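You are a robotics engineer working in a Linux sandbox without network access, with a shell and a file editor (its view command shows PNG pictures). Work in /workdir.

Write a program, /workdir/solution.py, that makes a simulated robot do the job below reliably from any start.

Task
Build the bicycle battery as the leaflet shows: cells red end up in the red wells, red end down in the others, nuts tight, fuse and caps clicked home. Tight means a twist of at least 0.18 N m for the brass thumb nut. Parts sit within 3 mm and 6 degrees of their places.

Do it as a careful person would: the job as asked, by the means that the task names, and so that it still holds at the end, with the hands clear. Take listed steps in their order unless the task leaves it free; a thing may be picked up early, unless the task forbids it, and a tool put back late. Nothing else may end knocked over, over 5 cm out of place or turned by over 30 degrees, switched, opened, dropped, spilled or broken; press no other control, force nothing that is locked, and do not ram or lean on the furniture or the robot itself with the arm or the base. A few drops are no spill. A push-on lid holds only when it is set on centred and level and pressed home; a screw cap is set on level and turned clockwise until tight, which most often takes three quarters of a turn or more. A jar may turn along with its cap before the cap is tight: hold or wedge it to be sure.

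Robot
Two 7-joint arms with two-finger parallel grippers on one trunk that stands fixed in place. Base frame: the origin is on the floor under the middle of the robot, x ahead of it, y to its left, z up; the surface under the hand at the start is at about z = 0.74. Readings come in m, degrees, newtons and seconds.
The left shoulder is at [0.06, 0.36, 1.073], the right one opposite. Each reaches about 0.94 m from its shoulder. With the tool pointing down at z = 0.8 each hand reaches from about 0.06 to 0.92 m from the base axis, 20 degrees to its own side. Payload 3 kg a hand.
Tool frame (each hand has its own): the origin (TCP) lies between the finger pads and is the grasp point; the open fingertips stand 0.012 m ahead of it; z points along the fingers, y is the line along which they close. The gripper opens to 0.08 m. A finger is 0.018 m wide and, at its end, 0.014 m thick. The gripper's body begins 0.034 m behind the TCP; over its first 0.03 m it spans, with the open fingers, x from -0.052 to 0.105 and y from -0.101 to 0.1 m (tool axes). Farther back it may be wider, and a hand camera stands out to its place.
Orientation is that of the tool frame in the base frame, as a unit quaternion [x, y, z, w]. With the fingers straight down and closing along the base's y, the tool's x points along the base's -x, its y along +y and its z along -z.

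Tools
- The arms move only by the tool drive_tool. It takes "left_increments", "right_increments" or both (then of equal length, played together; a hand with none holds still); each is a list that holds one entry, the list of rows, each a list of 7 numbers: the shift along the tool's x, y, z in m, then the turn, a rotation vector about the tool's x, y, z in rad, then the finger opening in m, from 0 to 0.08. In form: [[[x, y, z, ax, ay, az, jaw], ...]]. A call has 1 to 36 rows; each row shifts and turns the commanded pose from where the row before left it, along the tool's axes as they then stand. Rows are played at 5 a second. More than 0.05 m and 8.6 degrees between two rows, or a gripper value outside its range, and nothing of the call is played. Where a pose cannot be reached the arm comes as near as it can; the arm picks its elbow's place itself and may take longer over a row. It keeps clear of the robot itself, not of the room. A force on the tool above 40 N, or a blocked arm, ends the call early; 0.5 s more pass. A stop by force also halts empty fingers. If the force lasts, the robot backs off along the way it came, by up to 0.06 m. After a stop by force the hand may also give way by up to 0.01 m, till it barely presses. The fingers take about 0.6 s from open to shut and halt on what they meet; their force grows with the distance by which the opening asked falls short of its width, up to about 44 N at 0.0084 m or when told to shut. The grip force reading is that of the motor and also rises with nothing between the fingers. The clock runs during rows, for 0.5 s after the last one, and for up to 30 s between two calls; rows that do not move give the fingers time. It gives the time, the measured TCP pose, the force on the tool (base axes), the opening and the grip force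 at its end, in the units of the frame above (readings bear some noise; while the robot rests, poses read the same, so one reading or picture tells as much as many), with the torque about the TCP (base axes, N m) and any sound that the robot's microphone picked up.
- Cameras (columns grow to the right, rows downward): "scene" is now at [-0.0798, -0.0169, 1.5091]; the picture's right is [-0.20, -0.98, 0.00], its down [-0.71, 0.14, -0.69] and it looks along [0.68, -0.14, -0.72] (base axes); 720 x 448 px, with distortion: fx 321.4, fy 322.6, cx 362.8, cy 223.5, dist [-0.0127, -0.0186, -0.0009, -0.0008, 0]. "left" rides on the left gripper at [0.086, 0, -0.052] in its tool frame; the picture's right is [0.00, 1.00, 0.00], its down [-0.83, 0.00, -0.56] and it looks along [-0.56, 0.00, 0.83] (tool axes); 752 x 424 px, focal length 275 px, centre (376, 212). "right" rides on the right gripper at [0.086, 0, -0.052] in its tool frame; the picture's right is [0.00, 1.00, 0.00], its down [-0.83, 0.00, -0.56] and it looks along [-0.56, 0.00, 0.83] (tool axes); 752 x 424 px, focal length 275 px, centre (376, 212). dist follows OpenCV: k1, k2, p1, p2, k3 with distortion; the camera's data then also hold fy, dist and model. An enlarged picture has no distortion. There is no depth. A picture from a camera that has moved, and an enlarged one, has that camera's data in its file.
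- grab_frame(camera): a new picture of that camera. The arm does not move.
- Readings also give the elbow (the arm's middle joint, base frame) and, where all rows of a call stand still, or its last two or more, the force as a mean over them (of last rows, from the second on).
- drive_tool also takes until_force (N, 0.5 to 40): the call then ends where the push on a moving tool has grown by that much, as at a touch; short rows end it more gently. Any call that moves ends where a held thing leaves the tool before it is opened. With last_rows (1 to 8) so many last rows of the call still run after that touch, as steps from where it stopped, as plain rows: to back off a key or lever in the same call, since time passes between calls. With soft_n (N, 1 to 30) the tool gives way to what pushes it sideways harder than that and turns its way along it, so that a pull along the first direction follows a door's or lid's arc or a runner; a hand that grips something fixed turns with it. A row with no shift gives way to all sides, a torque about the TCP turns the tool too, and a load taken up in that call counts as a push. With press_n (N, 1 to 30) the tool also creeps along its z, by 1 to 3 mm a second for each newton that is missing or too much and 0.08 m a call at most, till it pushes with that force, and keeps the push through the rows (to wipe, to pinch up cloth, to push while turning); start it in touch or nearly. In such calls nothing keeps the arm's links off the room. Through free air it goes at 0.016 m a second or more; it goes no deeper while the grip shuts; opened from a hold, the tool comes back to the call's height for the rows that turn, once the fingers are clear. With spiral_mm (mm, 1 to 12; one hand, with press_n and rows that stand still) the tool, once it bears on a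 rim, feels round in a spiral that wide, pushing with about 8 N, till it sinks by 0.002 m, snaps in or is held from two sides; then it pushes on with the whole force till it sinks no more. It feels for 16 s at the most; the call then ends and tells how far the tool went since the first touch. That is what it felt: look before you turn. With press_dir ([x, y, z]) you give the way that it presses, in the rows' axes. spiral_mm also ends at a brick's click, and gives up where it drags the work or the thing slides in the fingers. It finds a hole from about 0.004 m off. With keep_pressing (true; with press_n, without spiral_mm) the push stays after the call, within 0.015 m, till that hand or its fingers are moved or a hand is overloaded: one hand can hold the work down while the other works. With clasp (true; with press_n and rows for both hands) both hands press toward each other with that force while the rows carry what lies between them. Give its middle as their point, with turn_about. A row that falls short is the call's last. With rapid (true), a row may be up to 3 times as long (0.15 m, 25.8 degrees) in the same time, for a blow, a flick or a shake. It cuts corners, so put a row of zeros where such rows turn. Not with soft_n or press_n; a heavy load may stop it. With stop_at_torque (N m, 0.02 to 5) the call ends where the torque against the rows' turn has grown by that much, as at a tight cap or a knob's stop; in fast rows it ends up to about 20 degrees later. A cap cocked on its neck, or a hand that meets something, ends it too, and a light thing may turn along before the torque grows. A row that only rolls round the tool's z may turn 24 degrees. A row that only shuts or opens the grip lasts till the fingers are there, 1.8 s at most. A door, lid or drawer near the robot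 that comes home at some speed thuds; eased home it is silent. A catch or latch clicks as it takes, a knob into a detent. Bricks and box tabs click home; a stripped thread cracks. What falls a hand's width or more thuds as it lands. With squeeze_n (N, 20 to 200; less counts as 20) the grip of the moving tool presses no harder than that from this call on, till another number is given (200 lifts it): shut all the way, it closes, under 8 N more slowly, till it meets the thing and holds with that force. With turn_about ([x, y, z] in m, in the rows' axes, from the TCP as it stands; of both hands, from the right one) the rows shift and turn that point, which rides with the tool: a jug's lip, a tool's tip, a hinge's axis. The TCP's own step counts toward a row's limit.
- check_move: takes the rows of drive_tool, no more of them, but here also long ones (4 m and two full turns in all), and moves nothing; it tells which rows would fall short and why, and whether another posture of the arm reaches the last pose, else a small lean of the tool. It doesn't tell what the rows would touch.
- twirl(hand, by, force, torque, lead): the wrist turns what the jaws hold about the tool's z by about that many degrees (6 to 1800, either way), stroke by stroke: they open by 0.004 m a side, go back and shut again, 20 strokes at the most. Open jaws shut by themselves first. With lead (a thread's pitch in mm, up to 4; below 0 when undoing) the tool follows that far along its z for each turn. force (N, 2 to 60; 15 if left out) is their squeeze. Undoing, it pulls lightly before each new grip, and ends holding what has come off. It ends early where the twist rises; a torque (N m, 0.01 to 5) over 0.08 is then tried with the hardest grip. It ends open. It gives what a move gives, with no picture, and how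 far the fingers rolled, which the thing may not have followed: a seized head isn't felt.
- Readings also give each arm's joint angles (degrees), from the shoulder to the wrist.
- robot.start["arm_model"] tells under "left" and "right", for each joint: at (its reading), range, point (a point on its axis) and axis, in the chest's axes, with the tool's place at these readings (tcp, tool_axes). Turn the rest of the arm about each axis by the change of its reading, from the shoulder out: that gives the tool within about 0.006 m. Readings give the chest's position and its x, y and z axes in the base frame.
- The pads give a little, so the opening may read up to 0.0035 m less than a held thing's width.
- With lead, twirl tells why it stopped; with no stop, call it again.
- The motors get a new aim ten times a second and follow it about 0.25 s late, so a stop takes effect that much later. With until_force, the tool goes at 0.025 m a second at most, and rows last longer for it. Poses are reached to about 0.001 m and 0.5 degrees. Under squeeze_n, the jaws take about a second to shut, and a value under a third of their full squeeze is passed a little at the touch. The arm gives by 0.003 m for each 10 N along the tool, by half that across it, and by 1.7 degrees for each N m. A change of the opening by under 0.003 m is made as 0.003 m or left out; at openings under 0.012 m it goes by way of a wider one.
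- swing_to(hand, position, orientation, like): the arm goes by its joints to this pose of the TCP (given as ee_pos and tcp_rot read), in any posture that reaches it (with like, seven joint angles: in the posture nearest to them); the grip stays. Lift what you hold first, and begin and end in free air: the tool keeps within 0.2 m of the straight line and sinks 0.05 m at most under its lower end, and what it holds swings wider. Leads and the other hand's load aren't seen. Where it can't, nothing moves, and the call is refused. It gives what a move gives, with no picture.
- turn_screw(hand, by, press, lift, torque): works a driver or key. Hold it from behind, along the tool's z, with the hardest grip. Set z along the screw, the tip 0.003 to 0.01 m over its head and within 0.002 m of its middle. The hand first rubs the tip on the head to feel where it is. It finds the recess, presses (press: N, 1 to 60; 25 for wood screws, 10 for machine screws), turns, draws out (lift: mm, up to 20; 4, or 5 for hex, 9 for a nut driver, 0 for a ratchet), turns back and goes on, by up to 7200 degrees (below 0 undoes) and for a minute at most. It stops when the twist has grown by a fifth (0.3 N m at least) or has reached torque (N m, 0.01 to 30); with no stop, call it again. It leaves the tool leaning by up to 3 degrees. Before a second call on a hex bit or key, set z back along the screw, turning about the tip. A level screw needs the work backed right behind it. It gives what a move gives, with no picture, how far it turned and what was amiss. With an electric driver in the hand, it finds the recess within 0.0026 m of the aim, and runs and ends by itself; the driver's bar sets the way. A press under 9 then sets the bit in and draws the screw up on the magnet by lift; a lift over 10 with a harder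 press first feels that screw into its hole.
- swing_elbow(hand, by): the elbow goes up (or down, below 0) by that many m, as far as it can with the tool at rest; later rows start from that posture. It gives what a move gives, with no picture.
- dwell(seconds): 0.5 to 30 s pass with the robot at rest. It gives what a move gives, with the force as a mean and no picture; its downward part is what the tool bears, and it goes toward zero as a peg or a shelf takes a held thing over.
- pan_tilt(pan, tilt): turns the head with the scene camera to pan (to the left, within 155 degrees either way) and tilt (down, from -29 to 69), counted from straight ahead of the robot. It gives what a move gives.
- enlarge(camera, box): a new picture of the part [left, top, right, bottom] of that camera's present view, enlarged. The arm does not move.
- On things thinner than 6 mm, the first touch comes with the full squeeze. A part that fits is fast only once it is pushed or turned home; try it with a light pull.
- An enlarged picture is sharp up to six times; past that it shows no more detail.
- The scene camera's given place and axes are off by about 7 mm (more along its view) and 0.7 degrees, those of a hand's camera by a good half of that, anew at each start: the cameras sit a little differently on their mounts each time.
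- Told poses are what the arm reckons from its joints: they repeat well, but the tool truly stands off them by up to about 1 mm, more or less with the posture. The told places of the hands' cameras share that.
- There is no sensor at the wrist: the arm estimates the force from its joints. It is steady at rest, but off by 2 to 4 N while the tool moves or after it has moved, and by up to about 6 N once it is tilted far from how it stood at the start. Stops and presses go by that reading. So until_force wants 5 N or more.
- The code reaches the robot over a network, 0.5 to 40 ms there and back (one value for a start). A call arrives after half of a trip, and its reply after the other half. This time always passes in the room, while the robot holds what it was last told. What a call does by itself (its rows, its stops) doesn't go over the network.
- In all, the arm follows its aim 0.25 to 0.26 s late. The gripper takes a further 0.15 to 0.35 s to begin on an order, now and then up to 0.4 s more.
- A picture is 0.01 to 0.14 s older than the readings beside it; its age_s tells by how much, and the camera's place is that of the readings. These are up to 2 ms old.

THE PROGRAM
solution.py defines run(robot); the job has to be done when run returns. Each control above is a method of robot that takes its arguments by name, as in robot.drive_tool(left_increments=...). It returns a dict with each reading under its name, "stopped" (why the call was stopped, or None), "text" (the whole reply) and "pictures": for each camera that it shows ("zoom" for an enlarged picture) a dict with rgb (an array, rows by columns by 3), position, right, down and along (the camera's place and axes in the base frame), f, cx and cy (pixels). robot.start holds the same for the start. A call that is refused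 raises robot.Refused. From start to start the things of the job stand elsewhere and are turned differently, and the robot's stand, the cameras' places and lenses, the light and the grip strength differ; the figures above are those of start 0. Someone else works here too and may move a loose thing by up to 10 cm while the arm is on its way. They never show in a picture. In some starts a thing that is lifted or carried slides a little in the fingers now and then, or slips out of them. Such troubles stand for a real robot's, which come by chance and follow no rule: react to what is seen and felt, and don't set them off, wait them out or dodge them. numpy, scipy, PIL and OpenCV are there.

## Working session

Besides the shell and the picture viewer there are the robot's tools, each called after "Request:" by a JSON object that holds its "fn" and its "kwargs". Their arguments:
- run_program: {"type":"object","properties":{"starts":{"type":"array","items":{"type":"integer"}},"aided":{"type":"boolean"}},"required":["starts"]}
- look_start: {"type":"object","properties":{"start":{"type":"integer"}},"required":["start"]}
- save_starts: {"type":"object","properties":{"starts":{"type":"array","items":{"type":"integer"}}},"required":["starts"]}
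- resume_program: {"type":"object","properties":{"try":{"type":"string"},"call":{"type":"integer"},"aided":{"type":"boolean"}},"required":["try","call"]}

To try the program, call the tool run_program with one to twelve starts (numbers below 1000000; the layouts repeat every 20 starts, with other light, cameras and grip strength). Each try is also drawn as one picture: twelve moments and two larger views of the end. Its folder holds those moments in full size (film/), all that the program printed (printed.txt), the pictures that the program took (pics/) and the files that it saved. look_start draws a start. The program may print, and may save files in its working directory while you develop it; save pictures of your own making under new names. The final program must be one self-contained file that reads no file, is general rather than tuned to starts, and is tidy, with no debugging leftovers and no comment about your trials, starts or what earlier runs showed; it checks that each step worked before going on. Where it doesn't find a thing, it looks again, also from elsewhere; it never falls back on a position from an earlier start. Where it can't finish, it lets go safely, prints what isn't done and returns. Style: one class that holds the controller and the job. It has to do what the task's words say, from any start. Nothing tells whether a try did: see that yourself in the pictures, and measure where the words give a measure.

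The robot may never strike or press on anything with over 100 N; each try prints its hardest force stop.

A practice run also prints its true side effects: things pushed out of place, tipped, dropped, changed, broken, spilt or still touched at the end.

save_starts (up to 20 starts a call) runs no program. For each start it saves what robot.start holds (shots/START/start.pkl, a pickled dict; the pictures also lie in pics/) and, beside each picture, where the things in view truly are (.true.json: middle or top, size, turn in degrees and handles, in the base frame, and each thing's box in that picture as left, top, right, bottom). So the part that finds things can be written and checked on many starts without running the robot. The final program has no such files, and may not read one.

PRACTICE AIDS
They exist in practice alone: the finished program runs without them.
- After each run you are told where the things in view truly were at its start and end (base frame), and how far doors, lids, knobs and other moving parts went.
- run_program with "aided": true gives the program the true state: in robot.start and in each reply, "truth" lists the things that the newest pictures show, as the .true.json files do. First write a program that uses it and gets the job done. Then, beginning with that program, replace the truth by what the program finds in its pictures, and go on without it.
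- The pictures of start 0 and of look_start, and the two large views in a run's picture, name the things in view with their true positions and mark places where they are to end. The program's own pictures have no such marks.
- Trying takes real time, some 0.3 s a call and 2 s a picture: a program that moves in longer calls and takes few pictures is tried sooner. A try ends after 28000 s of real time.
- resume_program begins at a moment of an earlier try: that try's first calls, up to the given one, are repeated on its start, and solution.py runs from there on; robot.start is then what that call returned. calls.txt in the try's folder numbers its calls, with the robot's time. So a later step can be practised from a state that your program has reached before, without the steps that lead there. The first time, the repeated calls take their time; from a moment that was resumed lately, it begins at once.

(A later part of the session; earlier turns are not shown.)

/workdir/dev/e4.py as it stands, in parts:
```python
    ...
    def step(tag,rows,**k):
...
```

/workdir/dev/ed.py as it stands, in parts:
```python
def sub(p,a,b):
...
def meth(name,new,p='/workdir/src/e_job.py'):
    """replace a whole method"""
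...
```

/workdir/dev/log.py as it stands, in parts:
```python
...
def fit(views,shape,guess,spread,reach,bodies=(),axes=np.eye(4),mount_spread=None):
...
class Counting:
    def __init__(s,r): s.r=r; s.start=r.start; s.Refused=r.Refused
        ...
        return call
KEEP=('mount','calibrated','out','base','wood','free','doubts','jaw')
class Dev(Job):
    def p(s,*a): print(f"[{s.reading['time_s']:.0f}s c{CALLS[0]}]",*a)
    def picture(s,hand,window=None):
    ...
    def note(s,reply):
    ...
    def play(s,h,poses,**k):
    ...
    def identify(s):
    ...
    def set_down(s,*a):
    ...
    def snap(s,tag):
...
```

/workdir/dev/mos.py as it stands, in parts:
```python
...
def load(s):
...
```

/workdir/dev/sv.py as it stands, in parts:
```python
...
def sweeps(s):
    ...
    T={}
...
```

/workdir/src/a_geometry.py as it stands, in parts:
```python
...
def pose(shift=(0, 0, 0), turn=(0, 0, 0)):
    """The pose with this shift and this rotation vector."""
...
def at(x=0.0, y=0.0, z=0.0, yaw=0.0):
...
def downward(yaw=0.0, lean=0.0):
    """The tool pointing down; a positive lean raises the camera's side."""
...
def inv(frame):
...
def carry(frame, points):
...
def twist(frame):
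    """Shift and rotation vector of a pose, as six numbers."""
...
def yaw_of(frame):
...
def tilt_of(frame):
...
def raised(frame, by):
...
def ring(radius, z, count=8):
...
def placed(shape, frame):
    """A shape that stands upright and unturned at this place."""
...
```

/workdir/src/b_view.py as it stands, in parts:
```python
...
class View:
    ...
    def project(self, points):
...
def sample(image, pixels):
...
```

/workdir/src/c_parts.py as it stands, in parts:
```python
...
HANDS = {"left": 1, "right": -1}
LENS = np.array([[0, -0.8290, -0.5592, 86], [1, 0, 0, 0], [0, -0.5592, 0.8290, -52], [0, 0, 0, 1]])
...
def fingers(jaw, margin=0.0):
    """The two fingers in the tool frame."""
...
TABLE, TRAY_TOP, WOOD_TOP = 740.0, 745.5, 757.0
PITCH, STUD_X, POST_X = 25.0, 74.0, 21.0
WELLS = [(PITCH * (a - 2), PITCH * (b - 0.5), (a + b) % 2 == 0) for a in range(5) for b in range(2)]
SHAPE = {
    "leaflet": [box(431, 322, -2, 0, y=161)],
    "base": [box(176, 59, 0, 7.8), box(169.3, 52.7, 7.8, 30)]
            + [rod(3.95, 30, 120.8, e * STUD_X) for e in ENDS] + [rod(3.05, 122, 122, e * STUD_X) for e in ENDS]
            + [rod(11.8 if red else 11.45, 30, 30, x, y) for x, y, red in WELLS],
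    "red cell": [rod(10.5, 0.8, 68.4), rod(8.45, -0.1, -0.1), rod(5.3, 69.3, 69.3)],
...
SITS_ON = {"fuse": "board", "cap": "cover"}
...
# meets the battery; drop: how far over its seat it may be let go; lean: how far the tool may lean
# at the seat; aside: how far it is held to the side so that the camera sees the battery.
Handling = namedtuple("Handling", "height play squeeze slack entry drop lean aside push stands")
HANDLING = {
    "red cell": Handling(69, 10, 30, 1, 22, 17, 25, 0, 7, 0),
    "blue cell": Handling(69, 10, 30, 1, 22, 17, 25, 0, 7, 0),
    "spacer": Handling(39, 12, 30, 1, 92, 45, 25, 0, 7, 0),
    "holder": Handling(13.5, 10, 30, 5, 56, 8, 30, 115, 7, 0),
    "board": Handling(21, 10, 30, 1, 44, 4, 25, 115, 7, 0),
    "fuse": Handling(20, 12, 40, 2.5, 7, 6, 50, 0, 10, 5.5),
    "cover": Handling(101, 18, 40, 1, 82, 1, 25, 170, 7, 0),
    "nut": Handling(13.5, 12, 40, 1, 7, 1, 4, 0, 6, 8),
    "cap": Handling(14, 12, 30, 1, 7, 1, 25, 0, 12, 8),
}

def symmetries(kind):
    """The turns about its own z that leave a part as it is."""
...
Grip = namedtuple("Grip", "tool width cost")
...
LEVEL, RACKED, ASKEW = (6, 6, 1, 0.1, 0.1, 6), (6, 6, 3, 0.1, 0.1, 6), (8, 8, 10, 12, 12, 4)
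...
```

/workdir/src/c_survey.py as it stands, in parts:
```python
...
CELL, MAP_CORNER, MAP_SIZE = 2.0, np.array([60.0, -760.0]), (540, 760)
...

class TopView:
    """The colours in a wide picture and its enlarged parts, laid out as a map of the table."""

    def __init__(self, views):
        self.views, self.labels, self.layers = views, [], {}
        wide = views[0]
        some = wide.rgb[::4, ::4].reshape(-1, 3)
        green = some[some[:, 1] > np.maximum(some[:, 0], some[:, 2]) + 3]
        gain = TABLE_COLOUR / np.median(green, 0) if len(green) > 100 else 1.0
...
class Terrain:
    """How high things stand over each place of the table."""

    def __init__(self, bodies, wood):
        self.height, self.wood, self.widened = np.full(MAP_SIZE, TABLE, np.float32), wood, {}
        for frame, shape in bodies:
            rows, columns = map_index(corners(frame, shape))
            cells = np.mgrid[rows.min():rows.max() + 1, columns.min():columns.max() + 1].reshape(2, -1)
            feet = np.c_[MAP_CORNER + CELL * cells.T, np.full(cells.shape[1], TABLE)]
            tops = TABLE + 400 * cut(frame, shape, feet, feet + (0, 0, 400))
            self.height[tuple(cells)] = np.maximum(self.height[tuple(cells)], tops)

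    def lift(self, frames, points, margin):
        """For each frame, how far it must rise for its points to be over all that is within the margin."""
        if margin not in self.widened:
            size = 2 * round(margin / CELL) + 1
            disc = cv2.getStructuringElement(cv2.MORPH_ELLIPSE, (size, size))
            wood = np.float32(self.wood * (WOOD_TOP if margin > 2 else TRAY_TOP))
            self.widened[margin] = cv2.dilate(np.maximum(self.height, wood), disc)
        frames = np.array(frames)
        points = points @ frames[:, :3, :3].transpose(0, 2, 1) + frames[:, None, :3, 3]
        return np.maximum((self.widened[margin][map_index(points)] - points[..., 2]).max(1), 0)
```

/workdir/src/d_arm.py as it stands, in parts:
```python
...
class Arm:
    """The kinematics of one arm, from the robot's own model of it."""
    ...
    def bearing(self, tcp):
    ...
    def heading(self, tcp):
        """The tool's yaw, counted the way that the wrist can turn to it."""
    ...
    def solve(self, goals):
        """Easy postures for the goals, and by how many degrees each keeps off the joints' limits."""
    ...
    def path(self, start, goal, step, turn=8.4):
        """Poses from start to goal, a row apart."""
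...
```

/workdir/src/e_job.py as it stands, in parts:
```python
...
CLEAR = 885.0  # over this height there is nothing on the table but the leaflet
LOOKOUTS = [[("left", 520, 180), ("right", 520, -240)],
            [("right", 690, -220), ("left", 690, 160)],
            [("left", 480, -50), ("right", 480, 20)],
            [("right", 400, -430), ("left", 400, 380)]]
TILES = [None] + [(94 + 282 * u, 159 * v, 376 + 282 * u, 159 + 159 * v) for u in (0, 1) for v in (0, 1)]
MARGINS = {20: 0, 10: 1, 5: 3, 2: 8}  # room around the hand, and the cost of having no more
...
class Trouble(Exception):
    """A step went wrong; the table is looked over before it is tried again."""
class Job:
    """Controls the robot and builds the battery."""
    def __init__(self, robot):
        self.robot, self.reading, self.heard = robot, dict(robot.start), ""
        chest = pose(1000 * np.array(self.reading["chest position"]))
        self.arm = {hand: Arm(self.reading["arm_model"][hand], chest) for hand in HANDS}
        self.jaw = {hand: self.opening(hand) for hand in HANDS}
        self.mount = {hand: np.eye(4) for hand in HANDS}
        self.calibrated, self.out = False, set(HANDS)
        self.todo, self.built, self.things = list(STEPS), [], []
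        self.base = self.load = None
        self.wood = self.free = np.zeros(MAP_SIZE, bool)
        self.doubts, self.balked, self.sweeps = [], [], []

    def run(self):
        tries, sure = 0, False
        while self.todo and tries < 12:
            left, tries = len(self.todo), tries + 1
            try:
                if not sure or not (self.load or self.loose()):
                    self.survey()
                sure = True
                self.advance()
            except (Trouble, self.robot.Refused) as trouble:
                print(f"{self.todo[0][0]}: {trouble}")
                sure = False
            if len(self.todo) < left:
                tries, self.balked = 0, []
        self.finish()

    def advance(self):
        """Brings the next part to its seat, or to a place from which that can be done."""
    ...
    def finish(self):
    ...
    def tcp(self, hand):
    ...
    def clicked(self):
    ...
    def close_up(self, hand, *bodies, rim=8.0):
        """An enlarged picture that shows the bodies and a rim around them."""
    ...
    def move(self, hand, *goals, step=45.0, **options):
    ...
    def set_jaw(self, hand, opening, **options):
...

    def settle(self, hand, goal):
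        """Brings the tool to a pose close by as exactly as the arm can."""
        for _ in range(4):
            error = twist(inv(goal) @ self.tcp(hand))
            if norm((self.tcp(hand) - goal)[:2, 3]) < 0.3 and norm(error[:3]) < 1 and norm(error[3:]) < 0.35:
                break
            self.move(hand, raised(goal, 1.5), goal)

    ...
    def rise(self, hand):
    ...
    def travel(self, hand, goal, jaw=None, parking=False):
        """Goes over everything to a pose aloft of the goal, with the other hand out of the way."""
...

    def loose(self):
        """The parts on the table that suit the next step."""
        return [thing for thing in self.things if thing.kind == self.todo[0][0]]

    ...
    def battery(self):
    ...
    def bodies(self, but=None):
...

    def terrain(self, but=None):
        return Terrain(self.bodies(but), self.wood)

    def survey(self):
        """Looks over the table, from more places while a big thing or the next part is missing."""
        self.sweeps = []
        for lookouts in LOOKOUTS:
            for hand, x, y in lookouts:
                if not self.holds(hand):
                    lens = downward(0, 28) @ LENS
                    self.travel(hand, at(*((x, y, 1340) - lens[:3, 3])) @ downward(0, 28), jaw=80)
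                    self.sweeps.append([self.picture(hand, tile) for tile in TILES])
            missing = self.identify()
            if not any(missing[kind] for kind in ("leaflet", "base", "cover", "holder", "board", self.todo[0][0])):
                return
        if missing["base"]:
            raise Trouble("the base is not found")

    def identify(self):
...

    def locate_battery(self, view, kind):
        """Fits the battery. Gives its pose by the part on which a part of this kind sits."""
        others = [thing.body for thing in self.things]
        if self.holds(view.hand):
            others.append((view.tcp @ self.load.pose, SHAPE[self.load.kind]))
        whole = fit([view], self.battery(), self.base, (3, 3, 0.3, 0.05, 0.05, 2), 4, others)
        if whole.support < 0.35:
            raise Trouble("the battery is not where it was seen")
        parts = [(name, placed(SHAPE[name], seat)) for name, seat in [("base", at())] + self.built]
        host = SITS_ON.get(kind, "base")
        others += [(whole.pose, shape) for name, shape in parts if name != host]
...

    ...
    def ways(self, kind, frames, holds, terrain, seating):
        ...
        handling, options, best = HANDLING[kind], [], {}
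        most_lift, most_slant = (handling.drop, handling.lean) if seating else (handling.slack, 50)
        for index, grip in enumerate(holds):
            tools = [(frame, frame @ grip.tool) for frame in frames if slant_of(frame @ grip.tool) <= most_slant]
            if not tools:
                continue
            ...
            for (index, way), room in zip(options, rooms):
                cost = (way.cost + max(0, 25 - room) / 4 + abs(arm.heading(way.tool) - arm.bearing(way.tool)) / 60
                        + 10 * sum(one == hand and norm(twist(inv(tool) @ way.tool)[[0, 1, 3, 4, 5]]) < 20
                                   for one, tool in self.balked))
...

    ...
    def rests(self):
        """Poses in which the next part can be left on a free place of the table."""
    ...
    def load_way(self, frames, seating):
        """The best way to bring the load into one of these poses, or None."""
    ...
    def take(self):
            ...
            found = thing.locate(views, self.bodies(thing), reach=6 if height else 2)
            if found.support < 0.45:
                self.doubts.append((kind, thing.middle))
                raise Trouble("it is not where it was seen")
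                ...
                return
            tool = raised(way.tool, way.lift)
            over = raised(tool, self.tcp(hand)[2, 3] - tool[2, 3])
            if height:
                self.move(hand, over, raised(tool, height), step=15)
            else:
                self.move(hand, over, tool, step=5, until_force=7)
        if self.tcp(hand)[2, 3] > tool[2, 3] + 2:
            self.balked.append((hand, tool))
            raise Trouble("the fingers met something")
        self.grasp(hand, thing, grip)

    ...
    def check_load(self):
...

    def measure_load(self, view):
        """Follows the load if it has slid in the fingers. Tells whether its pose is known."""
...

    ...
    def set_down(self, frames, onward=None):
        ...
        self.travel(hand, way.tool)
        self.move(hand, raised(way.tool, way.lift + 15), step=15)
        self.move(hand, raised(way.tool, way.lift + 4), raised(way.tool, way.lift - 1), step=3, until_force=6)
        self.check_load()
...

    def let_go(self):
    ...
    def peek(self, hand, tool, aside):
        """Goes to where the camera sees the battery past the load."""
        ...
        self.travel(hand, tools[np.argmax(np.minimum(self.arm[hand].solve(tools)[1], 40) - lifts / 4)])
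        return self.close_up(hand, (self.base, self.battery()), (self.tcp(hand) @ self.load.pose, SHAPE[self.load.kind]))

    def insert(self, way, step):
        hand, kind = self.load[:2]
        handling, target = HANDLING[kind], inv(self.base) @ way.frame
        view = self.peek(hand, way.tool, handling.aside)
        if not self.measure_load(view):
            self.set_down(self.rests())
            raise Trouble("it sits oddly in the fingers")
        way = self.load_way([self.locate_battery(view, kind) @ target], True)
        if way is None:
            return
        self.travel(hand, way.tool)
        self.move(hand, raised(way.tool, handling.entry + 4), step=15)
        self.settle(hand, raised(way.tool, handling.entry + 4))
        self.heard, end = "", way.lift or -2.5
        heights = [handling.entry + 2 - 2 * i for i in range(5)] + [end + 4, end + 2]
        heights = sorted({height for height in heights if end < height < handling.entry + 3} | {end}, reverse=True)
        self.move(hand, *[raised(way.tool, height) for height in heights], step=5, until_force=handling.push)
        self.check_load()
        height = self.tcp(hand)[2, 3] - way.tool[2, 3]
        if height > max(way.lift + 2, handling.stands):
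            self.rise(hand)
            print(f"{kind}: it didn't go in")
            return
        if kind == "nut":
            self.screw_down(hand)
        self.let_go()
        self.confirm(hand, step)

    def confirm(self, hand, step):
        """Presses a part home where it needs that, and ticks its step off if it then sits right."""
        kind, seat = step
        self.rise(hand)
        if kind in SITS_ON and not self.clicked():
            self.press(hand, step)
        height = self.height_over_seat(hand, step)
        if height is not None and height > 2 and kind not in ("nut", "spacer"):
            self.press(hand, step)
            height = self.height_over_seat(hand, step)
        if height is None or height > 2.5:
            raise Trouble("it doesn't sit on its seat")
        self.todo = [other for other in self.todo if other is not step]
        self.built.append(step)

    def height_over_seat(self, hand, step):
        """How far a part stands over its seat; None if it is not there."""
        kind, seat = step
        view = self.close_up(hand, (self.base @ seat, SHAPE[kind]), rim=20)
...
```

View /workdir/v/a.png

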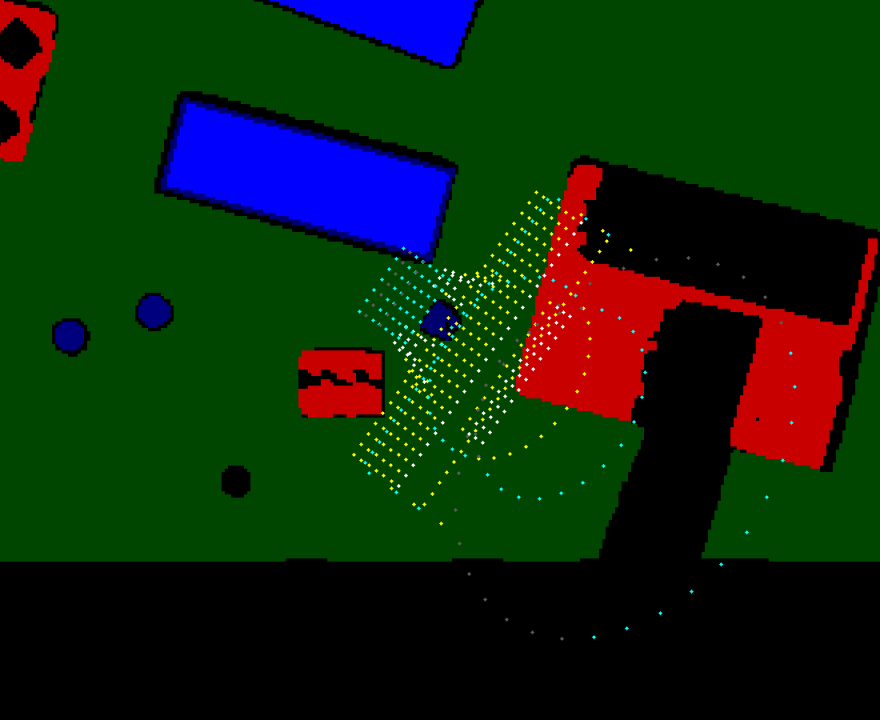

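```bash
cd /workdir; cat dev/dry.py; cat > /tmp/t.py <<'E'
exec(open('/workdir/dev/sv.py').read())
st=pickle.load(open('shots/0/start.pkl','rb'))
chest=pose(1000*np.array(st['chest position'])); A={h:Arm(st['arm_model'][h],chest) for h in HANDS}
print(A['right'].limits.T, A['right'].senses)
lens=downward(0,28)@LENS
for z in (1340,1280,1220,1160):
    print(z,[(x,int(A['right'].solve([at(*((x,-220,z)-lens[:3,3]))@downward(0,28)])[1][0])) for x in (520,580,620,660,700,740)])
for h,x,y in sum(LOOKOUTS,[]): print(h,x,y,A[h].solve([at(*((x,y,1340)-lens[:3,3]))@downward(0,28)]))
for s in range(20):
    st=pickle.load(open(f'shots/{s}/start.pkl','rb')); print(st['chest position'],end=' ')
E
python3 /tmp/t.py
```

```text
exec(open('/workdir/dev/sv.py').read())
import time,copy
real_fit=fit
class FakeRobot:
    class Refused(Exception): pass
class Dry(Job):
    def __init__(s,seed):
        r=FakeRobot(); s.w={h:80 for h in HANDS}; r.start=load(seed)[2]; super().__init__(r); s.seed=seed; s.T={h:Job.tcp(s,h) for h in HANDS}; s.n=0; s.calls=0; s.w={h:80 for h in HANDS}; s.nxt=None; s.line=''
    def tcp(s,h): return s.T[h].copy()
    def opening(s,h): return s.w[h]
    def clicked(s): return False
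    def play(s,h,poses,**k):
        s.n+=len(poses)+2.5; s.calls+=1
        q,room=s.arm[h].solve(poses)
        if room.min()<0: print('   UNREACH',s.todo[0][0],h,twist(poses[room.argmin()])[:3],room.argmin(),len(poses))
        s.T[h]=poses[-1]; s.reading[h+'_joint angles']=q[-1]; s.reading['stopped']=None
        s.w[h]=s.jaw[h] if s.jaw[h]>0 else (s.load.width if s.holds(h) else s.nxt or 0)
        return True
    def swing(s,h,g): s.reading[h+'_joint angles']=s.arm[h].solve([g])[0][0]
    def picture(s,h,window=None):
        v=View.__new__(View); v.tcp=s.tcp(h); v.hand=h; v.mount=np.eye(4); return v
    def survey(s):
        global fit
        if not s.sweeps:
            s.sweeps=sweeps(s.seed); f=f'/tmp/dry{s.seed}.pkl'
            if os.path.exists(f) and not os.environ.get('NEW'):
                th,s.base,s.free,s.wood=pickle.load(open(f,'rb')); s.things=[Thing(k,p,ASKEW if k in('holder','board') else LEVEL,None,q) for k,p,q in th]
            else:
                fit=real_fit; t=time.time(); m=s.identify(); print(s.seed,'identify %.0fs'%(time.time()-t),'missing',dict(+m),' '.join(f'{t.kind[:3]}{t.quality*100:.0f}' for t in s.things))
                pickle.dump(([(t.kind,t.pose,t.quality) for t in s.things],s.base,s.free,s.wood),open(f,'wb'))
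            fit=lambda views,shape,guess,*a,**k: Fit(guess,1.,100)
        elif not s.loose() and not s.load:
            print('   skip',s.todo[0][0]); s.built.append(s.todo.pop(0))
            if not s.todo: raise SystemError
    def identify(s):
        return Job.identify(s) if fit is real_fit else Counter()
    def grasp(s,h,thing,grip):
        s.nxt=grip.width-1; s.line+=f" {thing.kind[:2]}:{h[0]}{slant_of(s.tcp(h)):.0f}"; Job.grasp(s,h,thing,grip)
    def insert(s,way,step):
        s.line+=f">{slant_of(way.tool):.0f}+{way.lift:.0f}c{way.cost:.0f}"; Job.insert(s,way,step)
    def set_down(s,*a):
        Job.set_down(s,*a); s.line+=f">REST{s.things[-1].pose[:2,3].round()}"
    def screw_down(s,h): pass
    def take(s):
        try: Job.take(s)
        except Trouble as e:
            print('   CANT',s.todo[0][0],e,[t.middle.round() for t in s.loose()]); s.things.remove(s.loose()[0]); s.built.append(s.todo.pop(0))
            if not s.todo: raise SystemError
if __name__=='__main__':
  for seed in map(int,sys.argv[1:]):
    t=time.time(); j=Dry(seed)
    try: j.run()
    except SystemError: pass
    print(seed,f'{time.time()-t:.0f}s sim {j.n/5:.0f}s calls {j.calls}',j.line,flush=True)
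[[-164.  -99. -164.    6. -164.  -33. -209.]
 [ 164.   99.  164.  174.  164.  179.  119.]] [ 1. -1.]
1340 [(520, 37), (580, -1), (620, -1), (660, -1), (700, -1), (740, -1)]
1280 [(520, 51), (580, 28), (620, -1), (660, -1), (700, -1), (740, -1)]
1220 [(520, 61), (580, 42), (620, 22), (660, -1), (700, -1), (740, -1)]
1160 [(520, 68), (580, 51), (620, 35), (660, 1), (700, -1), (740, -1)]
left 520 180 (array([[ 14.94,  20.38,   1.14,  61.67,   8.62, 124.7 ,  19.33]]), array([33.67]))
right 520 -240 (array([[ 10.24,  16.75,   0.6 ,  66.84,   5.89, 123.83,  12.93]]), array([38.84]))
right 690 -220 (array([[ 10.68,  68.19,   8.16,  28.  ,  -0.47, 161.45,  15.29]]), array([-1.]))
left 690 160 (array([[ 15.77,  71.43,  10.96,  28.  ,  -0.89, 165.42,  20.99]]), array([-1.]))
left 480 -50 (array([[ 29.66,  47.23,  16.92,  28.  ,   9.47, 133.83,  49.2 ]]), array([-1.]))
right 480 20 (array([[ 29.47,  42.22,   7.75,  28.  ,  15.01, 132.8 ,  44.39]]), array([-1.]))
right 400 -430 (array([[ -8.01,  -9.16,   0.2 ,  99.66,  -4.09, 117.21,  -8.8 ]]), array([61.79]))
left 400 380 (array([[ -2.33,  -9.93,   0.06, 100.42,  -1.19, 117.48,  -2.56]]), array([61.52]))
[-0.0001, -0.0002, 1.073] [0.0, 0.0002, 1.073] [-0.0, 0.0, 1.0729] [0.0001, 0.0001, 1.0729] [-0.0001, 0.0001, 1.0729] [0.0001, 0.0001, 1.0731] [0.0001, 0.0001, 1.0729] [0.0001, -0.0001, 1.073] [0.0, 0.0001, 1.0731] [-0.0001, 0.0003, 1.0728] [0.0002, -0.0, 1.073] [0.0001, -0.0001, 1.0732] [-0.0001, -0.0001, 1.073] [-0.0001, 0.0001, 1.073] [-0.0001, 0.0, 1.0731] [0.0, 0.0, 1.0731] [0.0002, 0.0002, 1.0728] [-0.0001, 0.0, 1.0729] [-0.0001, 0.0, 1.073] [-0.0001, -0.0001, 1.073] 
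```

```bash
cd /workdir; cat > /tmp/t.py <<'E'
exec(open('/workdir/dev/sv.py').read())
st=pickle.load(open('shots/0/start.pkl','rb'))
chest=pose(1000*np.array(st['chest position'])); A={h:Arm(st['arm_model'][h],chest) for h in HANDS}
print(downward(0,28)@LENS)
for h,x,y,z,yaw,lean in [("right",620,-240,1254,0,28),("left",620,180,1254,0,28),("right",720,-200,1120,0,22),("left",720,160,1120,0,22),("left",560,-40,1150,-25,28),("right",560,20,1150,25,28),("right",480,-450,1200,-20,28),("left",480,400,1200,20,28),("right",400,-100,1150,20,34),("left",400,100,1150,-20,34)]:
    T=at(x,y,z)@downward(yaw,lean); print(h,(T@LENS)[:3,3],A[h].solve([T]))
E
python3 /tmp/t.py
```

```text
[[  0.     0.99   0.1  -51.52]
 [  1.     0.     0.     0.  ]
 [  0.     0.1   -0.99  86.29]
 [  0.     0.     0.     1.  ]]
right [ 568.48 -240.   1340.29] (array([[  8.9 ,  34.19,   1.86,  39.22,   5.49, 134.04,  13.54]]), array([11.22]))
left [ 568.48  180.   1340.29] (array([[ 12.44,  42.81,   5.96,  28.  ,   6.48, 138.91,  21.71]]), array([-1.]))
right [ 659.74 -200.   1200.43] (array([[ 11.15,  54.43,   2.8 ,  28.  ,   3.12, 121.67,  14.37]]), array([-1.]))
left [ 659.74  160.   1200.43] (array([[ 13.62,  56.78,   4.7 ,  28.  ,   2.83, 122.49,  18.08]]), array([-1.]))
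left [ 513.31  -18.23 1236.29] (array([[ 35.39,  50.96,   3.12,  28.  ,   4.71, 129.6 ,  15.08]]), array([-1.]))
right [ 513.31   -1.77 1236.29] (array([[ 34.43,  41.29,   1.69,  43.52,   4.76, 122.65,  12.56]]), array([15.52]))
right [ 431.59 -432.38 1286.29] (array([[-13.62,  -4.67,  -0.08, 102.55,   3.13, 109.94,   6.64]]), array([69.06]))
left [ 431.59  382.38 1286.29] (array([[ -8.27,  -6.42,  -0.2 , 104.62,   5.68, 109.23,  12.09]]), array([69.38]))
right [ 360.33 -114.44 1241.2 ] (array([[ 33.41,  -1.56,  -0.06, 106.87,   7.79, 107.82,  13.53]]), array([67.13]))
left [ 360.33  114.44 1241.2 ] (array([[ 33.38,  -1.61,  -0.06, 106.91,   7.77, 107.82,  13.5 ]]), array([67.09]))
```

```bash
cd /workdir; cat > /tmp/e.py <<'E'
import sys; sys.path.insert(0,'/workdir/dev')
from ed import *
sub(J,'''LOOKOUTS = [[("left", 520, 180), ("right", 520, -240)],
            [("right", 690, -220), ("left", 690, 160)],
            [("left", 480, -50), ("right", 480, 20)],
            [("right", 400, -430), ("left", 400, 380)]]
''','''LOOKOUTS = [[("left", at(570, 180, 1254) @ downward(0, 28)), ("right", at(570, -240, 1254) @ downward(0, 28))],
            [("right", at(630, -170, 1120) @ downward(15, 20)), ("left", at(630, 150, 1120) @ downward(-15, 20))],
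            [("left", at(400, 100, 1150) @ downward(-20, 34)), ("right", at(400, -100, 1150) @ downward(20, 34))],
            [("right", at(500, -480, 1200) @ downward(-20, 28)), ("left", at(500, 440, 1200) @ downward(20, 28))]]
''')
sub(J,'''        self.calibrated, self.out = False, set(HANDS)
''','''        self.calibrated, self.mapped, self.out = False, False, set(HANDS)
''')
meth('run','''
    def run(self):
        tries, sure = 0, False
        while self.todo and tries < 12:
            left, tries = len(self.todo), tries + 1
            try:
                if not sure or not (self.load or self.mapped and self.loose()):
                    self.survey()
                sure = True
                self.advance()
            except (Trouble, self.robot.Refused) as trouble:
                print(f"{self.todo[0][0]}: {trouble}")
                sure = False
            if len(self.todo) < left:
                tries, self.balked = 0, []
        self.finish()
''')
meth('survey','''
    def survey(self):
        """Looks over the table, from more places while a big thing or the next part is missing."""
        self.sweeps, self.mapped = [], self.load is None
        for lookouts in LOOKOUTS:
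            for hand, tool in lookouts:
                if not self.holds(hand):
                    self.travel(hand, tool, jaw=80)
                    self.sweeps.append([self.picture(hand, tile) for tile in TILES])
            missing = self.identify()
            if not any(missing[kind] for kind in ("leaflet", "base", "cover", "holder", "board", self.todo[0][0])):
                return
        if missing["base"]:
            raise Trouble("the base is not found")
''')
meth('terrain','''
    def terrain(self, but=None):
        on_tray = but is not None and but.spread is ASKEW
        return Terrain(self.bodies(but), self.wood, TRAY_TOP if on_tray else WOOD_TOP)
''')
sub(S,'''    def __init__(self, bodies, wood):
        self.height, self.wood, self.widened = np.full(MAP_SIZE, TABLE, np.float32), wood, {}
''','''    def __init__(self, bodies, wood, lowest_wood):
        self.height, self.widened = np.full(MAP_SIZE, TABLE, np.float32), {}
        self.wood, self.lowest_wood = wood, lowest_wood
''')
sub(S,"(WOOD_TOP if margin > 2 else TRAY_TOP)","(WOOD_TOP if margin > 2 else self.lowest_wood)")
meth('locate_battery','''
    def locate_battery(self, hand, kind):
        """Looks at the battery. Gives its pose by the part on which a part of this kind sits."""
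        view = self.close_up(hand, (self.base, self.battery()))
        others = [thing.body for thing in self.things] + [self.held_body()] * self.holds(hand)
        whole = fit([view], self.battery(), self.base, (3, 3, 0.3, 0.05, 0.05, 2), 4, others)
        if whole.support < 0.35:
            raise Trouble("the battery is not where it was seen")
        parts = [(name, placed(SHAPE[name], seat)) for name, seat in [("base", at())] + self.built]
        host = SITS_ON.get(kind, "base")
        others += [(whole.pose, shape) for name, shape in parts if name != host]
        found = fit([view], dict(parts)[host], whole.pose, (0.6, 0.6, 0.2, 0.05, 0.05, 0.4), 1.2, others)
        self.base = at(*whole.pose[:2, 3], TABLE, yaw_of(whole.pose))
        return at(*found.pose[:2, 3], TABLE, yaw_of(found.pose))
''')
sub(J,'''    def loose(self):''','''    def held_body(self):
        return self.load and (self.tcp(self.load.hand) @ self.load.pose, SHAPE[self.load.kind])

    def loose(self):''')
sub(J,'''    def settle(self, hand, goal):''','''    def lower(self, hand, goal, force=10):
        """Goes over a pose and feels its way down to it."""
        over = raised(goal, max(self.tcp(hand)[2, 3] - goal[2, 3], 0))
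        if np.abs(twist(inv(over) @ self.tcp(hand))).max() > 3:
            self.move(hand, over, step=15)
        self.move(hand, over, goal, step=5, until_force=force)
        if self.tcp(hand)[2, 3] > goal[2, 3] + 2.5:
            self.balked.append((hand, goal))
            raise Trouble("something is in the way")

    def settle(self, hand, goal):''')
sub(J,'''        most_lift, most_slant = (handling.drop, handling.lean) if seating else (handling.slack, 50)
''','''        most_lift, most_slant = (handling.drop, handling.lean) if seating else (handling.slack, 50)
        most_lift += 1 if self.load else 0
''')
sub(J,'''            tool = raised(way.tool, way.lift)
            over = raised(tool, self.tcp(hand)[2, 3] - tool[2, 3])
            if height:
                self.move(hand, over, raised(tool, height), step=15)
            else:
                self.move(hand, over, tool, step=5, until_force=7)
        if self.tcp(hand)[2, 3] > tool[2, 3] + 2:
            self.balked.append((hand, tool))
            raise Trouble("the fingers met something")
''','''            self.lower(hand, raised(way.tool, way.lift + height), force=10 if height else 7)
''')
sub(J,'''            if found.support < 0.45:
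                self.doubts''','''            if found.support < 0.45 or not right_way_up(kind, found.pose, views[-1]):
                self.doubts''')
sub(S,'''class TopView:''','''def right_way_up(kind, frame, view):
    """Whether a standing cell shows the end that it should."""
    if "cell" not in kind or 30 < tilt_of(frame) < 150:
        return True
    upright = tilt_of(frame) < 90
    rim = view.project(carry(frame, ring(9.5, 69.5 if upright else 0.5, 24)))
    red, green, blue = np.median(sample(view.rgb, rim[None])[0], 0)
    return (red > max(green, blue) + 10) == ((kind == "red cell") == upright)


class TopView:''')
meth('measure_load','''
    def measure_load(self):
        """Follows the load if it has slid in the fingers. Tells whether its pose is known."""
        guess, shape = self.held_body()
        view, others = self.close_up(self.load.hand, (guess, shape), rim=10), self.bodies()
        best = steady = fit([view], shape, guess, (0.15, 0.3, 0.15, 0.4, 0.15, 0.3), 1, others, view.tcp)
        for slide, turn in product((0, 5), (0, 6, -6, 15, -15)):
            if best.support < 0.8:
                slid = view.tcp @ pose((0, 0, slide), (0, turn, 0)) @ self.load.pose
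                found = fit([view], shape, slid, (3, 0.3, 2, 0.5, 3, 0.5), 3, others, view.tcp)
                best = found if found.support > max(best.support, steady.support + 0.1) else best
        if best.support > 0.4:
            self.load = self.load._replace(pose=inv(view.tcp) @ best.pose)
        return best.support > 0.4
''')
sub(J,'''        self.move(hand, raised(way.tool, way.lift + 15), step=15)
        self.move(hand, raised(way.tool, way.lift + 4), raised''','''        self.lower(hand, raised(way.tool, way.lift + 12))
        self.move(hand, raised(way.tool, way.lift + 4), raised''')
sub(J,'''        return self.close_up(hand, (self.base, self.battery()), (self.tcp(hand) @ self.load.pose, SHAPE[self.load.kind]))
''','')
meth('insert','''
    def insert(self, way, step):
        """Brings the load over its seat, by the camera, and lowers it onto it."""
        hand, kind = self.load[:2]
        handling, target = HANDLING[kind], inv(self.base) @ way.frame
        self.peek(hand, way.tool, handling.aside)
        if not self.measure_load():
            self.set_down(self.rests())
            raise Trouble("it sits oddly in the fingers")
        for _ in range(1 if handling.aside else 2):
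            way = self.load_way([self.locate_battery(hand, kind) @ target], True)
            if way is None:
                return
            if handling.aside:
                self.travel(hand, way.tool)
            if self.tcp(hand)[2, 3] > way.tool[2, 3] + handling.entry + 7:
                self.lower(hand, raised(way.tool, handling.entry + 4))
        self.settle(hand, raised(way.tool, handling.entry + 4))
        self.heard, end = "", -9 if kind in SITS_ON else way.lift or -2.5
        heights = [handling.entry + 2 - 2 * i for i in range(5)] + [end + 4, end + 2]
        heights = sorted({height for height in heights if end < height < handling.entry + 3} | {end}, reverse=True)
        self.move(hand, *[raised(way.tool, height) for height in heights], step=2 if kind in SITS_ON else 5,
                  until_force=handling.push)
        self.check_load()
        if not self.has_entered(way):
            raise Trouble("it didn't go in")
        if kind == "nut":
            self.screw_down(hand, step)
        self.let_go()
        self.confirm(hand, step)

    def has_entered(self, way):
        """Whether the lowered load is far enough in to be let go. A push fit is tried with a light pull."""
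        hand, kind = self.load[:2]
        if kind not in SITS_ON:
            return self.tcp(hand)[2, 3] - way.tool[2, 3] < HANDLING[kind].drop + 2.5
        if self.clicked():
            return True
        self.measure_load()
        part, low = self.held_body()[0], self.tcp(hand)
        if tilt_of(part) < 8 and (part - way.frame)[2, 3] < HANDLING[kind].entry - 2.5:
            return True
        self.move(hand, raised(low, 7), step=1.5, until_force=7)
        host = next(step for step in self.built if step[0] == SITS_ON[kind])
        holds = self.tcp(hand)[2, 3] < low[2, 3] + 5 or (self.height_over_seat(hand, host, 6) or 0) > 3
        if holds:
            self.move(hand, low, step=1.5, until_force=12)
        return holds
''')
meth('confirm','''
    def confirm(self, hand, step):
        """Presses a part home where it needs that, and ticks its step off if it then sits right."""
        kind = step[0]
        self.rise(hand)
        for force in (18, 28, 36, None):
            height = self.height_over_seat(hand, step, HANDLING[kind].entry / 2)
            if height is None:
                raise Trouble("it is not on its seat")
            if height < 2.2 and (kind not in SITS_ON or self.clicked() or force is None and height < 1):
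                break
            if force is None or kind in ("nut", "spacer"):
                raise Trouble("it doesn't go down")
            hand = self.press(hand, step, force)
        self.todo = [other for other in self.todo if other is not step]
        self.built.append(step)
        self.mapped &= kind != "board"
''')
meth('height_over_seat','''
    def height_over_seat(self, hand, step, likely):
        """How far a part stands over its seat, looked for there and at a likely height; None if it is not seen."""
        kind, seat = step
        view = self.close_up(hand, (self.base @ seat, SHAPE[kind]), rim=20)
        others = [(self.base @ other[1], SHAPE[other[0]]) for other in [("base", at())] + self.built if other is not step]
        others += [thing.body for thing in self.things] + [self.held_body()] * self.holds(hand)
        best = max((fit([view], SHAPE[kind], raised(self.base @ seat, up), (0.6, 0.6, 3, 0.5, 0.5, 0.5), 2.5, others)
                    for up in (0, likely)), key=lambda f: f.support)
        return (best.pose - self.base @ seat)[2, 3] if best.support > 0.35 else None
''')
meth('press','''
    def press(self, hand, step, force):
        """Pushes a part down with the shut fingers of this hand or, if need be, the other. Tells which."""
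        kind, seat = step
        top = max(prism.high for prism in SHAPE[kind] if prism.x == 0)
        frames = [self.base @ seat @ turn for turn in symmetries(kind)]
        tips = Grip(at(z=top + 12) @ downward(90), -HANDLING[kind].play, 0)
        ways = self.ways(kind, frames, [tips], self.terrain(), True)
        if not ways:
            raise Trouble("no hand can press it")
        hand = hand if (hand, 0) in ways else next(iter(ways))[0]
        tool = ways[hand, 0].tool
        self.travel(hand, tool, jaw=40)
        tool = self.locate_battery(hand, kind) @ inv(self.base) @ tool
        self.jaw[hand] = 0.0
        self.move(hand, raised(tool, self.tcp(hand)[2, 3] - tool[2, 3]), raised(tool, -14), step=2, until_force=force)
        self.jaw[hand] = 40.0
        self.rise(hand)
        return hand
''')
meth('roll','''
    def roll(self, hand, start, by, step, lead=0.0, **options):
        """Turns the tool clockwise about an upright axis, going down by the lead in each turn."""
        angles = np.linspace(0, by, math.ceil(abs(by) / step) + 1)
        poses = [at(*start[:2, 3], -lead * a / 360, -a) @ at(*-start[:2, 3]) @ start for a in angles]
        return self.play(hand, poses + poses[-1:], **options)
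''')
meth('screw_down','''
    def screw_down(self, hand, step):
        raise NotImplementedError
''')
sub(P,"entry drop lean aside push stands","entry drop lean aside push")
s=open(P).read()
import re
a=s.index('HANDLING = {'); b=s.index('}\n',a)
s=s[:a]+'''HANDLING = {
    "red cell": Handling(69, 10, 30, 1, 22, 16.5, 25, 0, 7),
    "blue cell": Handling(69, 10, 30, 1, 22, 16.5, 25, 0, 7),
    "spacer": Handling(39, 12, 30, 1, 92, 45, 25, 0, 7),
    "holder": Handling(13.5, 10, 30, 5, 56, 8, 30, 115, 7),
    "board": Handling(21, 10, 30, 1, 44, 4, 25, 115, 7),
    "fuse": Handling(20, 12, 40, 2.5, 6.6, 5, 50, 0, 18),
    "cover": Handling(101, 18, 40, 1, 82, 1, 25, 170, 7),
    "nut": Handling(13.5, 12, 40, 1, 7, 6, 4, 0, 6),
    "cap": Handling(14, 12, 30, 1, 7, 1, 25, 0, 24),
'''+s[b:]
s=s.replace("# at the seat; aside: how far it is held to the side so that the camera sees the battery.","# at the seat; aside: how far it is held to the side so that the camera sees the battery; push: the\n# force in N with which it is set on.")
open(P,'w').write(s)
E
python3 /tmp/e.py; sed -i "s/KEEP=('mount',/KEEP=('mount',/" dev/log.py; grep -n "def skip" -B3 -A4 dev/log.py
```

```text
66-        s.things=[Thing(k,p,ASKEW if a else LEVEL) for k,p,a in st['things']]; s.built=[STEPS[i] for i in st['built']]; s.todo=[x for i,x in enumerate(STEPS) if i not in st['built']]
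67-        s.load=st['load'] and Load(*st['load'])
68-        first=[True]; survey=s.survey
69:        def skip():
70-            if first[0] and s.loose(): first[0]=False
71-            else: survey()
72-        s.survey=skip
73-STATE=None; EXPERIMENT=None
```

```bash
cd /workdir; cat > /tmp/e.py <<'E'
import sys; sys.path.insert(0,'/workdir/dev')
from ed import *
meth('roll','''
    def roll(self, hand, start, axis, by, step, lead=0.0, **options):
        """Turns the tool from a pose clockwise about an upright axis, going down by the lead in each turn."""
        angles = np.linspace(0, by, math.ceil(abs(by) / step) + 1)
        poses = [at(*axis, -lead * a / 360, -a) @ at(*-axis) @ start for a in angles]
        return self.play(hand, poses + poses[-1:], **options)
''')
meth('screw_down','''
    def screw_down(self, hand, step):
        """Turns the held nut down its stud, stroke by stroke, till it is tight."""
        axis = self.held_body()[0][:2, 3]
        for stroke in range(12):
            room = self.arm[hand].limits[6, 1] - 15 - self.reading[hand + "_joint angles"][6]
            start = raised(self.tcp(hand), -0.5 if stroke else -1.2)
            if not self.roll(hand, start, axis, room, 12, THREAD, stop_at_torque=0.12):
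                return self.tighten(hand, step)
            axis = self.regrip(hand, step)
        raise Trouble("it doesn't get tight")

    def regrip(self, hand, step):
        """Lets go of the nut on its stud, winds the wrist back and takes it again. Gives its axis."""
        load, tool = self.load, self.tcp(hand)
        self.let_go()
        back = self.arm[hand].limits[6, 0] + 20 - self.reading[hand + "_joint angles"][6]
        self.roll(hand, tool, tool[:2, 3], back, 23.9)
        seat = self.locate_battery(hand, "nut") @ step[1]
        height = self.height_over_seat(hand, step, tool[2, 3] - seat[2, 3] - HANDLING["nut"].height)
        if height is None:
            raise Trouble("it is not on its stud")
        nut = raised(seat, height)
        self.settle(hand, at(*nut[:3, 3] + (0, 0, HANDLING["nut"].height)) @ downward(yaw_of(self.tcp(hand))))
        self.set_jaw(hand, 0)
        self.load = load._replace(pose=inv(self.tcp(hand)) @ nut)
        self.check_load()
        return nut[:2, 3]

    def tighten(self, hand, step):
        raise NotImplementedError
''')
sub(J,'''                cost = (way.cost + max(0, 25 - room) / 4 + abs(arm.heading(way.tool) - arm.bearing(way.tool)) / 60
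''','''                cost = (way.cost + max(0, 25 - room) / 4 + abs(arm.heading(way.tool) - arm.bearing(way.tool) - wound) / 60
''')
sub(J,'''        most_lift += 1 if self.load else 0
''','''        most_lift += 1 if self.load else 0
        wound = 170 if seating and kind == "nut" else 0
''')
sub(P,"PITCH, STUD_X, POST_X = 25.0, 74.0, 21.0","PITCH, STUD_X, POST_X, THREAD = 25.0, 74.0, 21.0, 1.25")
sub('/workdir/dev/log.py','''        first=[True]; survey=s.survey
        def skip():
            if first[0] and s.loose(): first[0]=False
''','''        first=[True]; survey=s.survey
        def skip():
            if first[0] and (s.loose() or s.load) and not RESURVEY: first[0]=False; s.mapped=True
''')
sub('/workdir/dev/log.py','STATE=None;','STATE=None; RESURVEY=False;')
E
python3 /tmp/e.py; python3 dev/lg.py 016 state 332; cat > /tmp/x.py <<'E'
RESURVEY=True
class Stop(Exception): pass
def tighten(s,h,step):
    s.snap('tighten'); s.p('TIGHTEN q7',s.reading[h+'_joint angles'][6])
    axis=s.held_body()[0][:2,3]
    def say(t):
        s.note(s.robot.dwell(seconds=0.6)); s.locate_battery(h,'nut'); s.p(t,'yaw %.1f'%yaw_of(s.tcp(h)),'T',s.reading[h+'_ft_torque'],'F',s.reading[h+'_contact_force'],'base',s.base[:2,3],'%.1f'%yaw_of(s.base))
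    say('after stop')
    for i in range(8):
        s.roll(h,s.tcp(h),axis,4,2); say('step')
    raise Stop
Job.tighten=tighten
E
./mk dev/log.py /tmp/state.py /tmp/x.py; sed -n 330,334p runs/016_start0/calls.txt
```

```text
330 506.1 s drive_tool
331 507.8 s drive_tool
332 507.8 s enlarge
333 516.7 s drive_tool
334 516.7 s enlarge
```

Request:
{"fn": "resume_program", "kwargs": {"try": "016_start0", "call": 332}}

```text
start 0: the program ran to its end; ended at 721 s after 134 calls; force stops 0; side effects: bp nut0 is still touched; picture: runs/017_start0/film.png
truly, at the start (base frame, m): battery base middle [0.638, -0.197, 0.801], turned -105.0 degrees; lithium cell middle [0.685, 0.04, 0.78], turned -105.0 degrees; lithium cell middle [0.721, 0.173, 0.78], turned -105.0 degrees; lithium cell middle [0.746, 0.071, 0.78], turned -105.0 degrees; lithium cell middle [0.709, 0.129, 0.78], turned -105.0 degrees; lithium cell middle [0.734, 0.027, 0.78], turned -105.0 degrees; lithium cell middle [0.769, 0.16, 0.78], turned -105.0 degrees; lithium cell middle [0.697, 0.084, 0.78], turned -105.0 degrees; lithium cell middle [0.722, -0.017, 0.78], turned -105.0 degrees; lithium cell middle [0.757, 0.116, 0.78], turned -105.0 degrees; lithium cell middle [0.673, -0.004, 0.78], turned -105.0 degrees; cell holder middle [0.473, -0.425, 0.759], turned -13.0 degrees; contact board middle [0.593, -0.453, 0.765], turned -104.0 degrees; battery cover middle [0.766, -0.216, 0.797], turned 70.0 degrees; spacer tube middle [0.599, 0.143, 0.758], turned -121.0 degrees; spacer tube middle [0.449, -0.153, 0.758], turned -1.0 degrees
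truly, at the end (base frame, m): battery base middle [0.639, -0.197, 0.801], turned -105.0 degrees; lithium cell middle [0.627, -0.194, 0.783], turned -125.0 degrees; lithium cell middle [0.614, -0.243, 0.783], turned 164.0 degrees; lithium cell middle [0.62, -0.218, 0.783], turned -94.0 degrees; lithium cell middle [0.639, -0.146, 0.783], turned 15.0 degrees; lithium cell middle [0.634, -0.17, 0.783], turned -89.0 degrees; cell holder middle [0.639, -0.197, 0.812], turned 75.0 degrees; contact board middle [0.639, -0.197, 0.826], turned -105.0 degrees; battery cover middle [0.639, -0.197, 0.805], turned 75.0 degrees; spacer tube middle [0.658, -0.126, 0.788], turned -7.0 degrees; blade fuse middle [0.639, -0.197, 0.837], turned 75.0 degrees; brass thumb nut middle [0.619, -0.269, 0.868], turned -4.0 degrees; brass thumb nut middle [0.533, 0.045, 0.746], turned -81.0 degrees; socket cap middle [0.54, -0.05, 0.747], turned 79.0 degrees; socket cap middle [0.555, -0.103, 0.747], turned 38.0 degrees; fuse block middle [0.51, -0.22, 0.747], turned -90.0 degrees
24, 0.05] F [1.6, 0.1, 0.5] base [ 638.67 -197.75] -104.9
      fit#63 locate_battery v44 s=0.69 n=335 d=[ 0.33 -0.45  0.26] r=[-0.02  0.01  0.23]
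      fit#64 locate_battery v44 s=0.84 n=81 d=[-0.68  0.42 -0.01] r=[-0.01 -0.   -0.32]
[719s c131] step yaw 129.7 T [0.1, 0.13, 0.09] F [1.6, 1.8, 1.2] base [ 639.  -198.2] -104.7
      fit#65 locate_battery v45 s=0.73 n=306 d=[0.02 0.06 0.12] r=[-0.01  0.    0.03]
      fit#66 locate_battery v45 s=0.61 n=110 d=[ 0.21 -0.16  0.  ] r=[-0.01  0.    0.29]
[721s c134] step yaw 125.7 T [0.18, 0.2, 0.12] F [2.6, 1.0, 1.1] base [ 639.02 -198.14] -104.7
Traceback (most recent call last):
  File "solution.py", line 1457, in run
    try: EXPERIMENT(j) if EXPERIMENT else j.run()
                                          ~~~~~^^
  File "solution.py", line 805, in run
    self.advance()
    ~~~~~~~~~~~~^^
  File "solution.py", line 822, in advance
    self.take()
    ~~~~~~~~~^^
  File "solution.py", line 1168, in take
    self.grasp(hand, thing, grip)
    ~~~~~~~~~~^^^^^^^^^^^^^^^^^^^
  File "solution.py", line 1431, in grasp
    s.p('GRASP',thing.kind,h,'at',thing.middle,'tilt %.0f slant %.0f'%(tilt_of(thing.pose),slant_of(s.tcp(h))),'grip',twist(grip.tool)[:3],'q',np.round(s.reading[h+'_joint angles'])); super().grasp(h,thing,grip)
                                                                                                                                                                                        ~~~~~~~~~~~~~^^^^^^^^^^^^^^
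  File "solution.py", line 1183, in grasp
    self.put()
    ~~~~~~~~^^
  File "solution.py", line 1212, in put
    self.insert(*min(ways, key=lambda pair: pair[0].cost))
    ~~~~~~~~~~~^^^^^^^^^^^^^^^^^^^^^^^^^^^^^^^^^^^^^^^^^^^
  File "solution.py", line 1433, in insert
    s.p('INSERT',step[0],step[1][:2,3],'cost %.1f lift %.1f slant %.0f'%(way.cost,way.lift,slant_of(way.tool)),'held',(s.load.pose@at(z=HANDLING[step[0]].height))[:3,3]); super().insert(way,step)
                                                                                                                                                                           ~~~~~~~~~~~~~~^^^^^^^^^^
  File "solution.py", line 1270, in insert
    self.screw_down(hand, step)
    ~~~~~~~~~~~~~~~^^^^^^^^^^^^
  File "solution.py", line 1354, in screw_down
    return self.tighten(hand, step)
           ~~~~~~~~~~~~^^^^^^^^^^^^
  File "solution.py", line 1472, in tighten
    raise Stop
<run_path>.Stop
[721s c134] END real 295s cpu 19s
```

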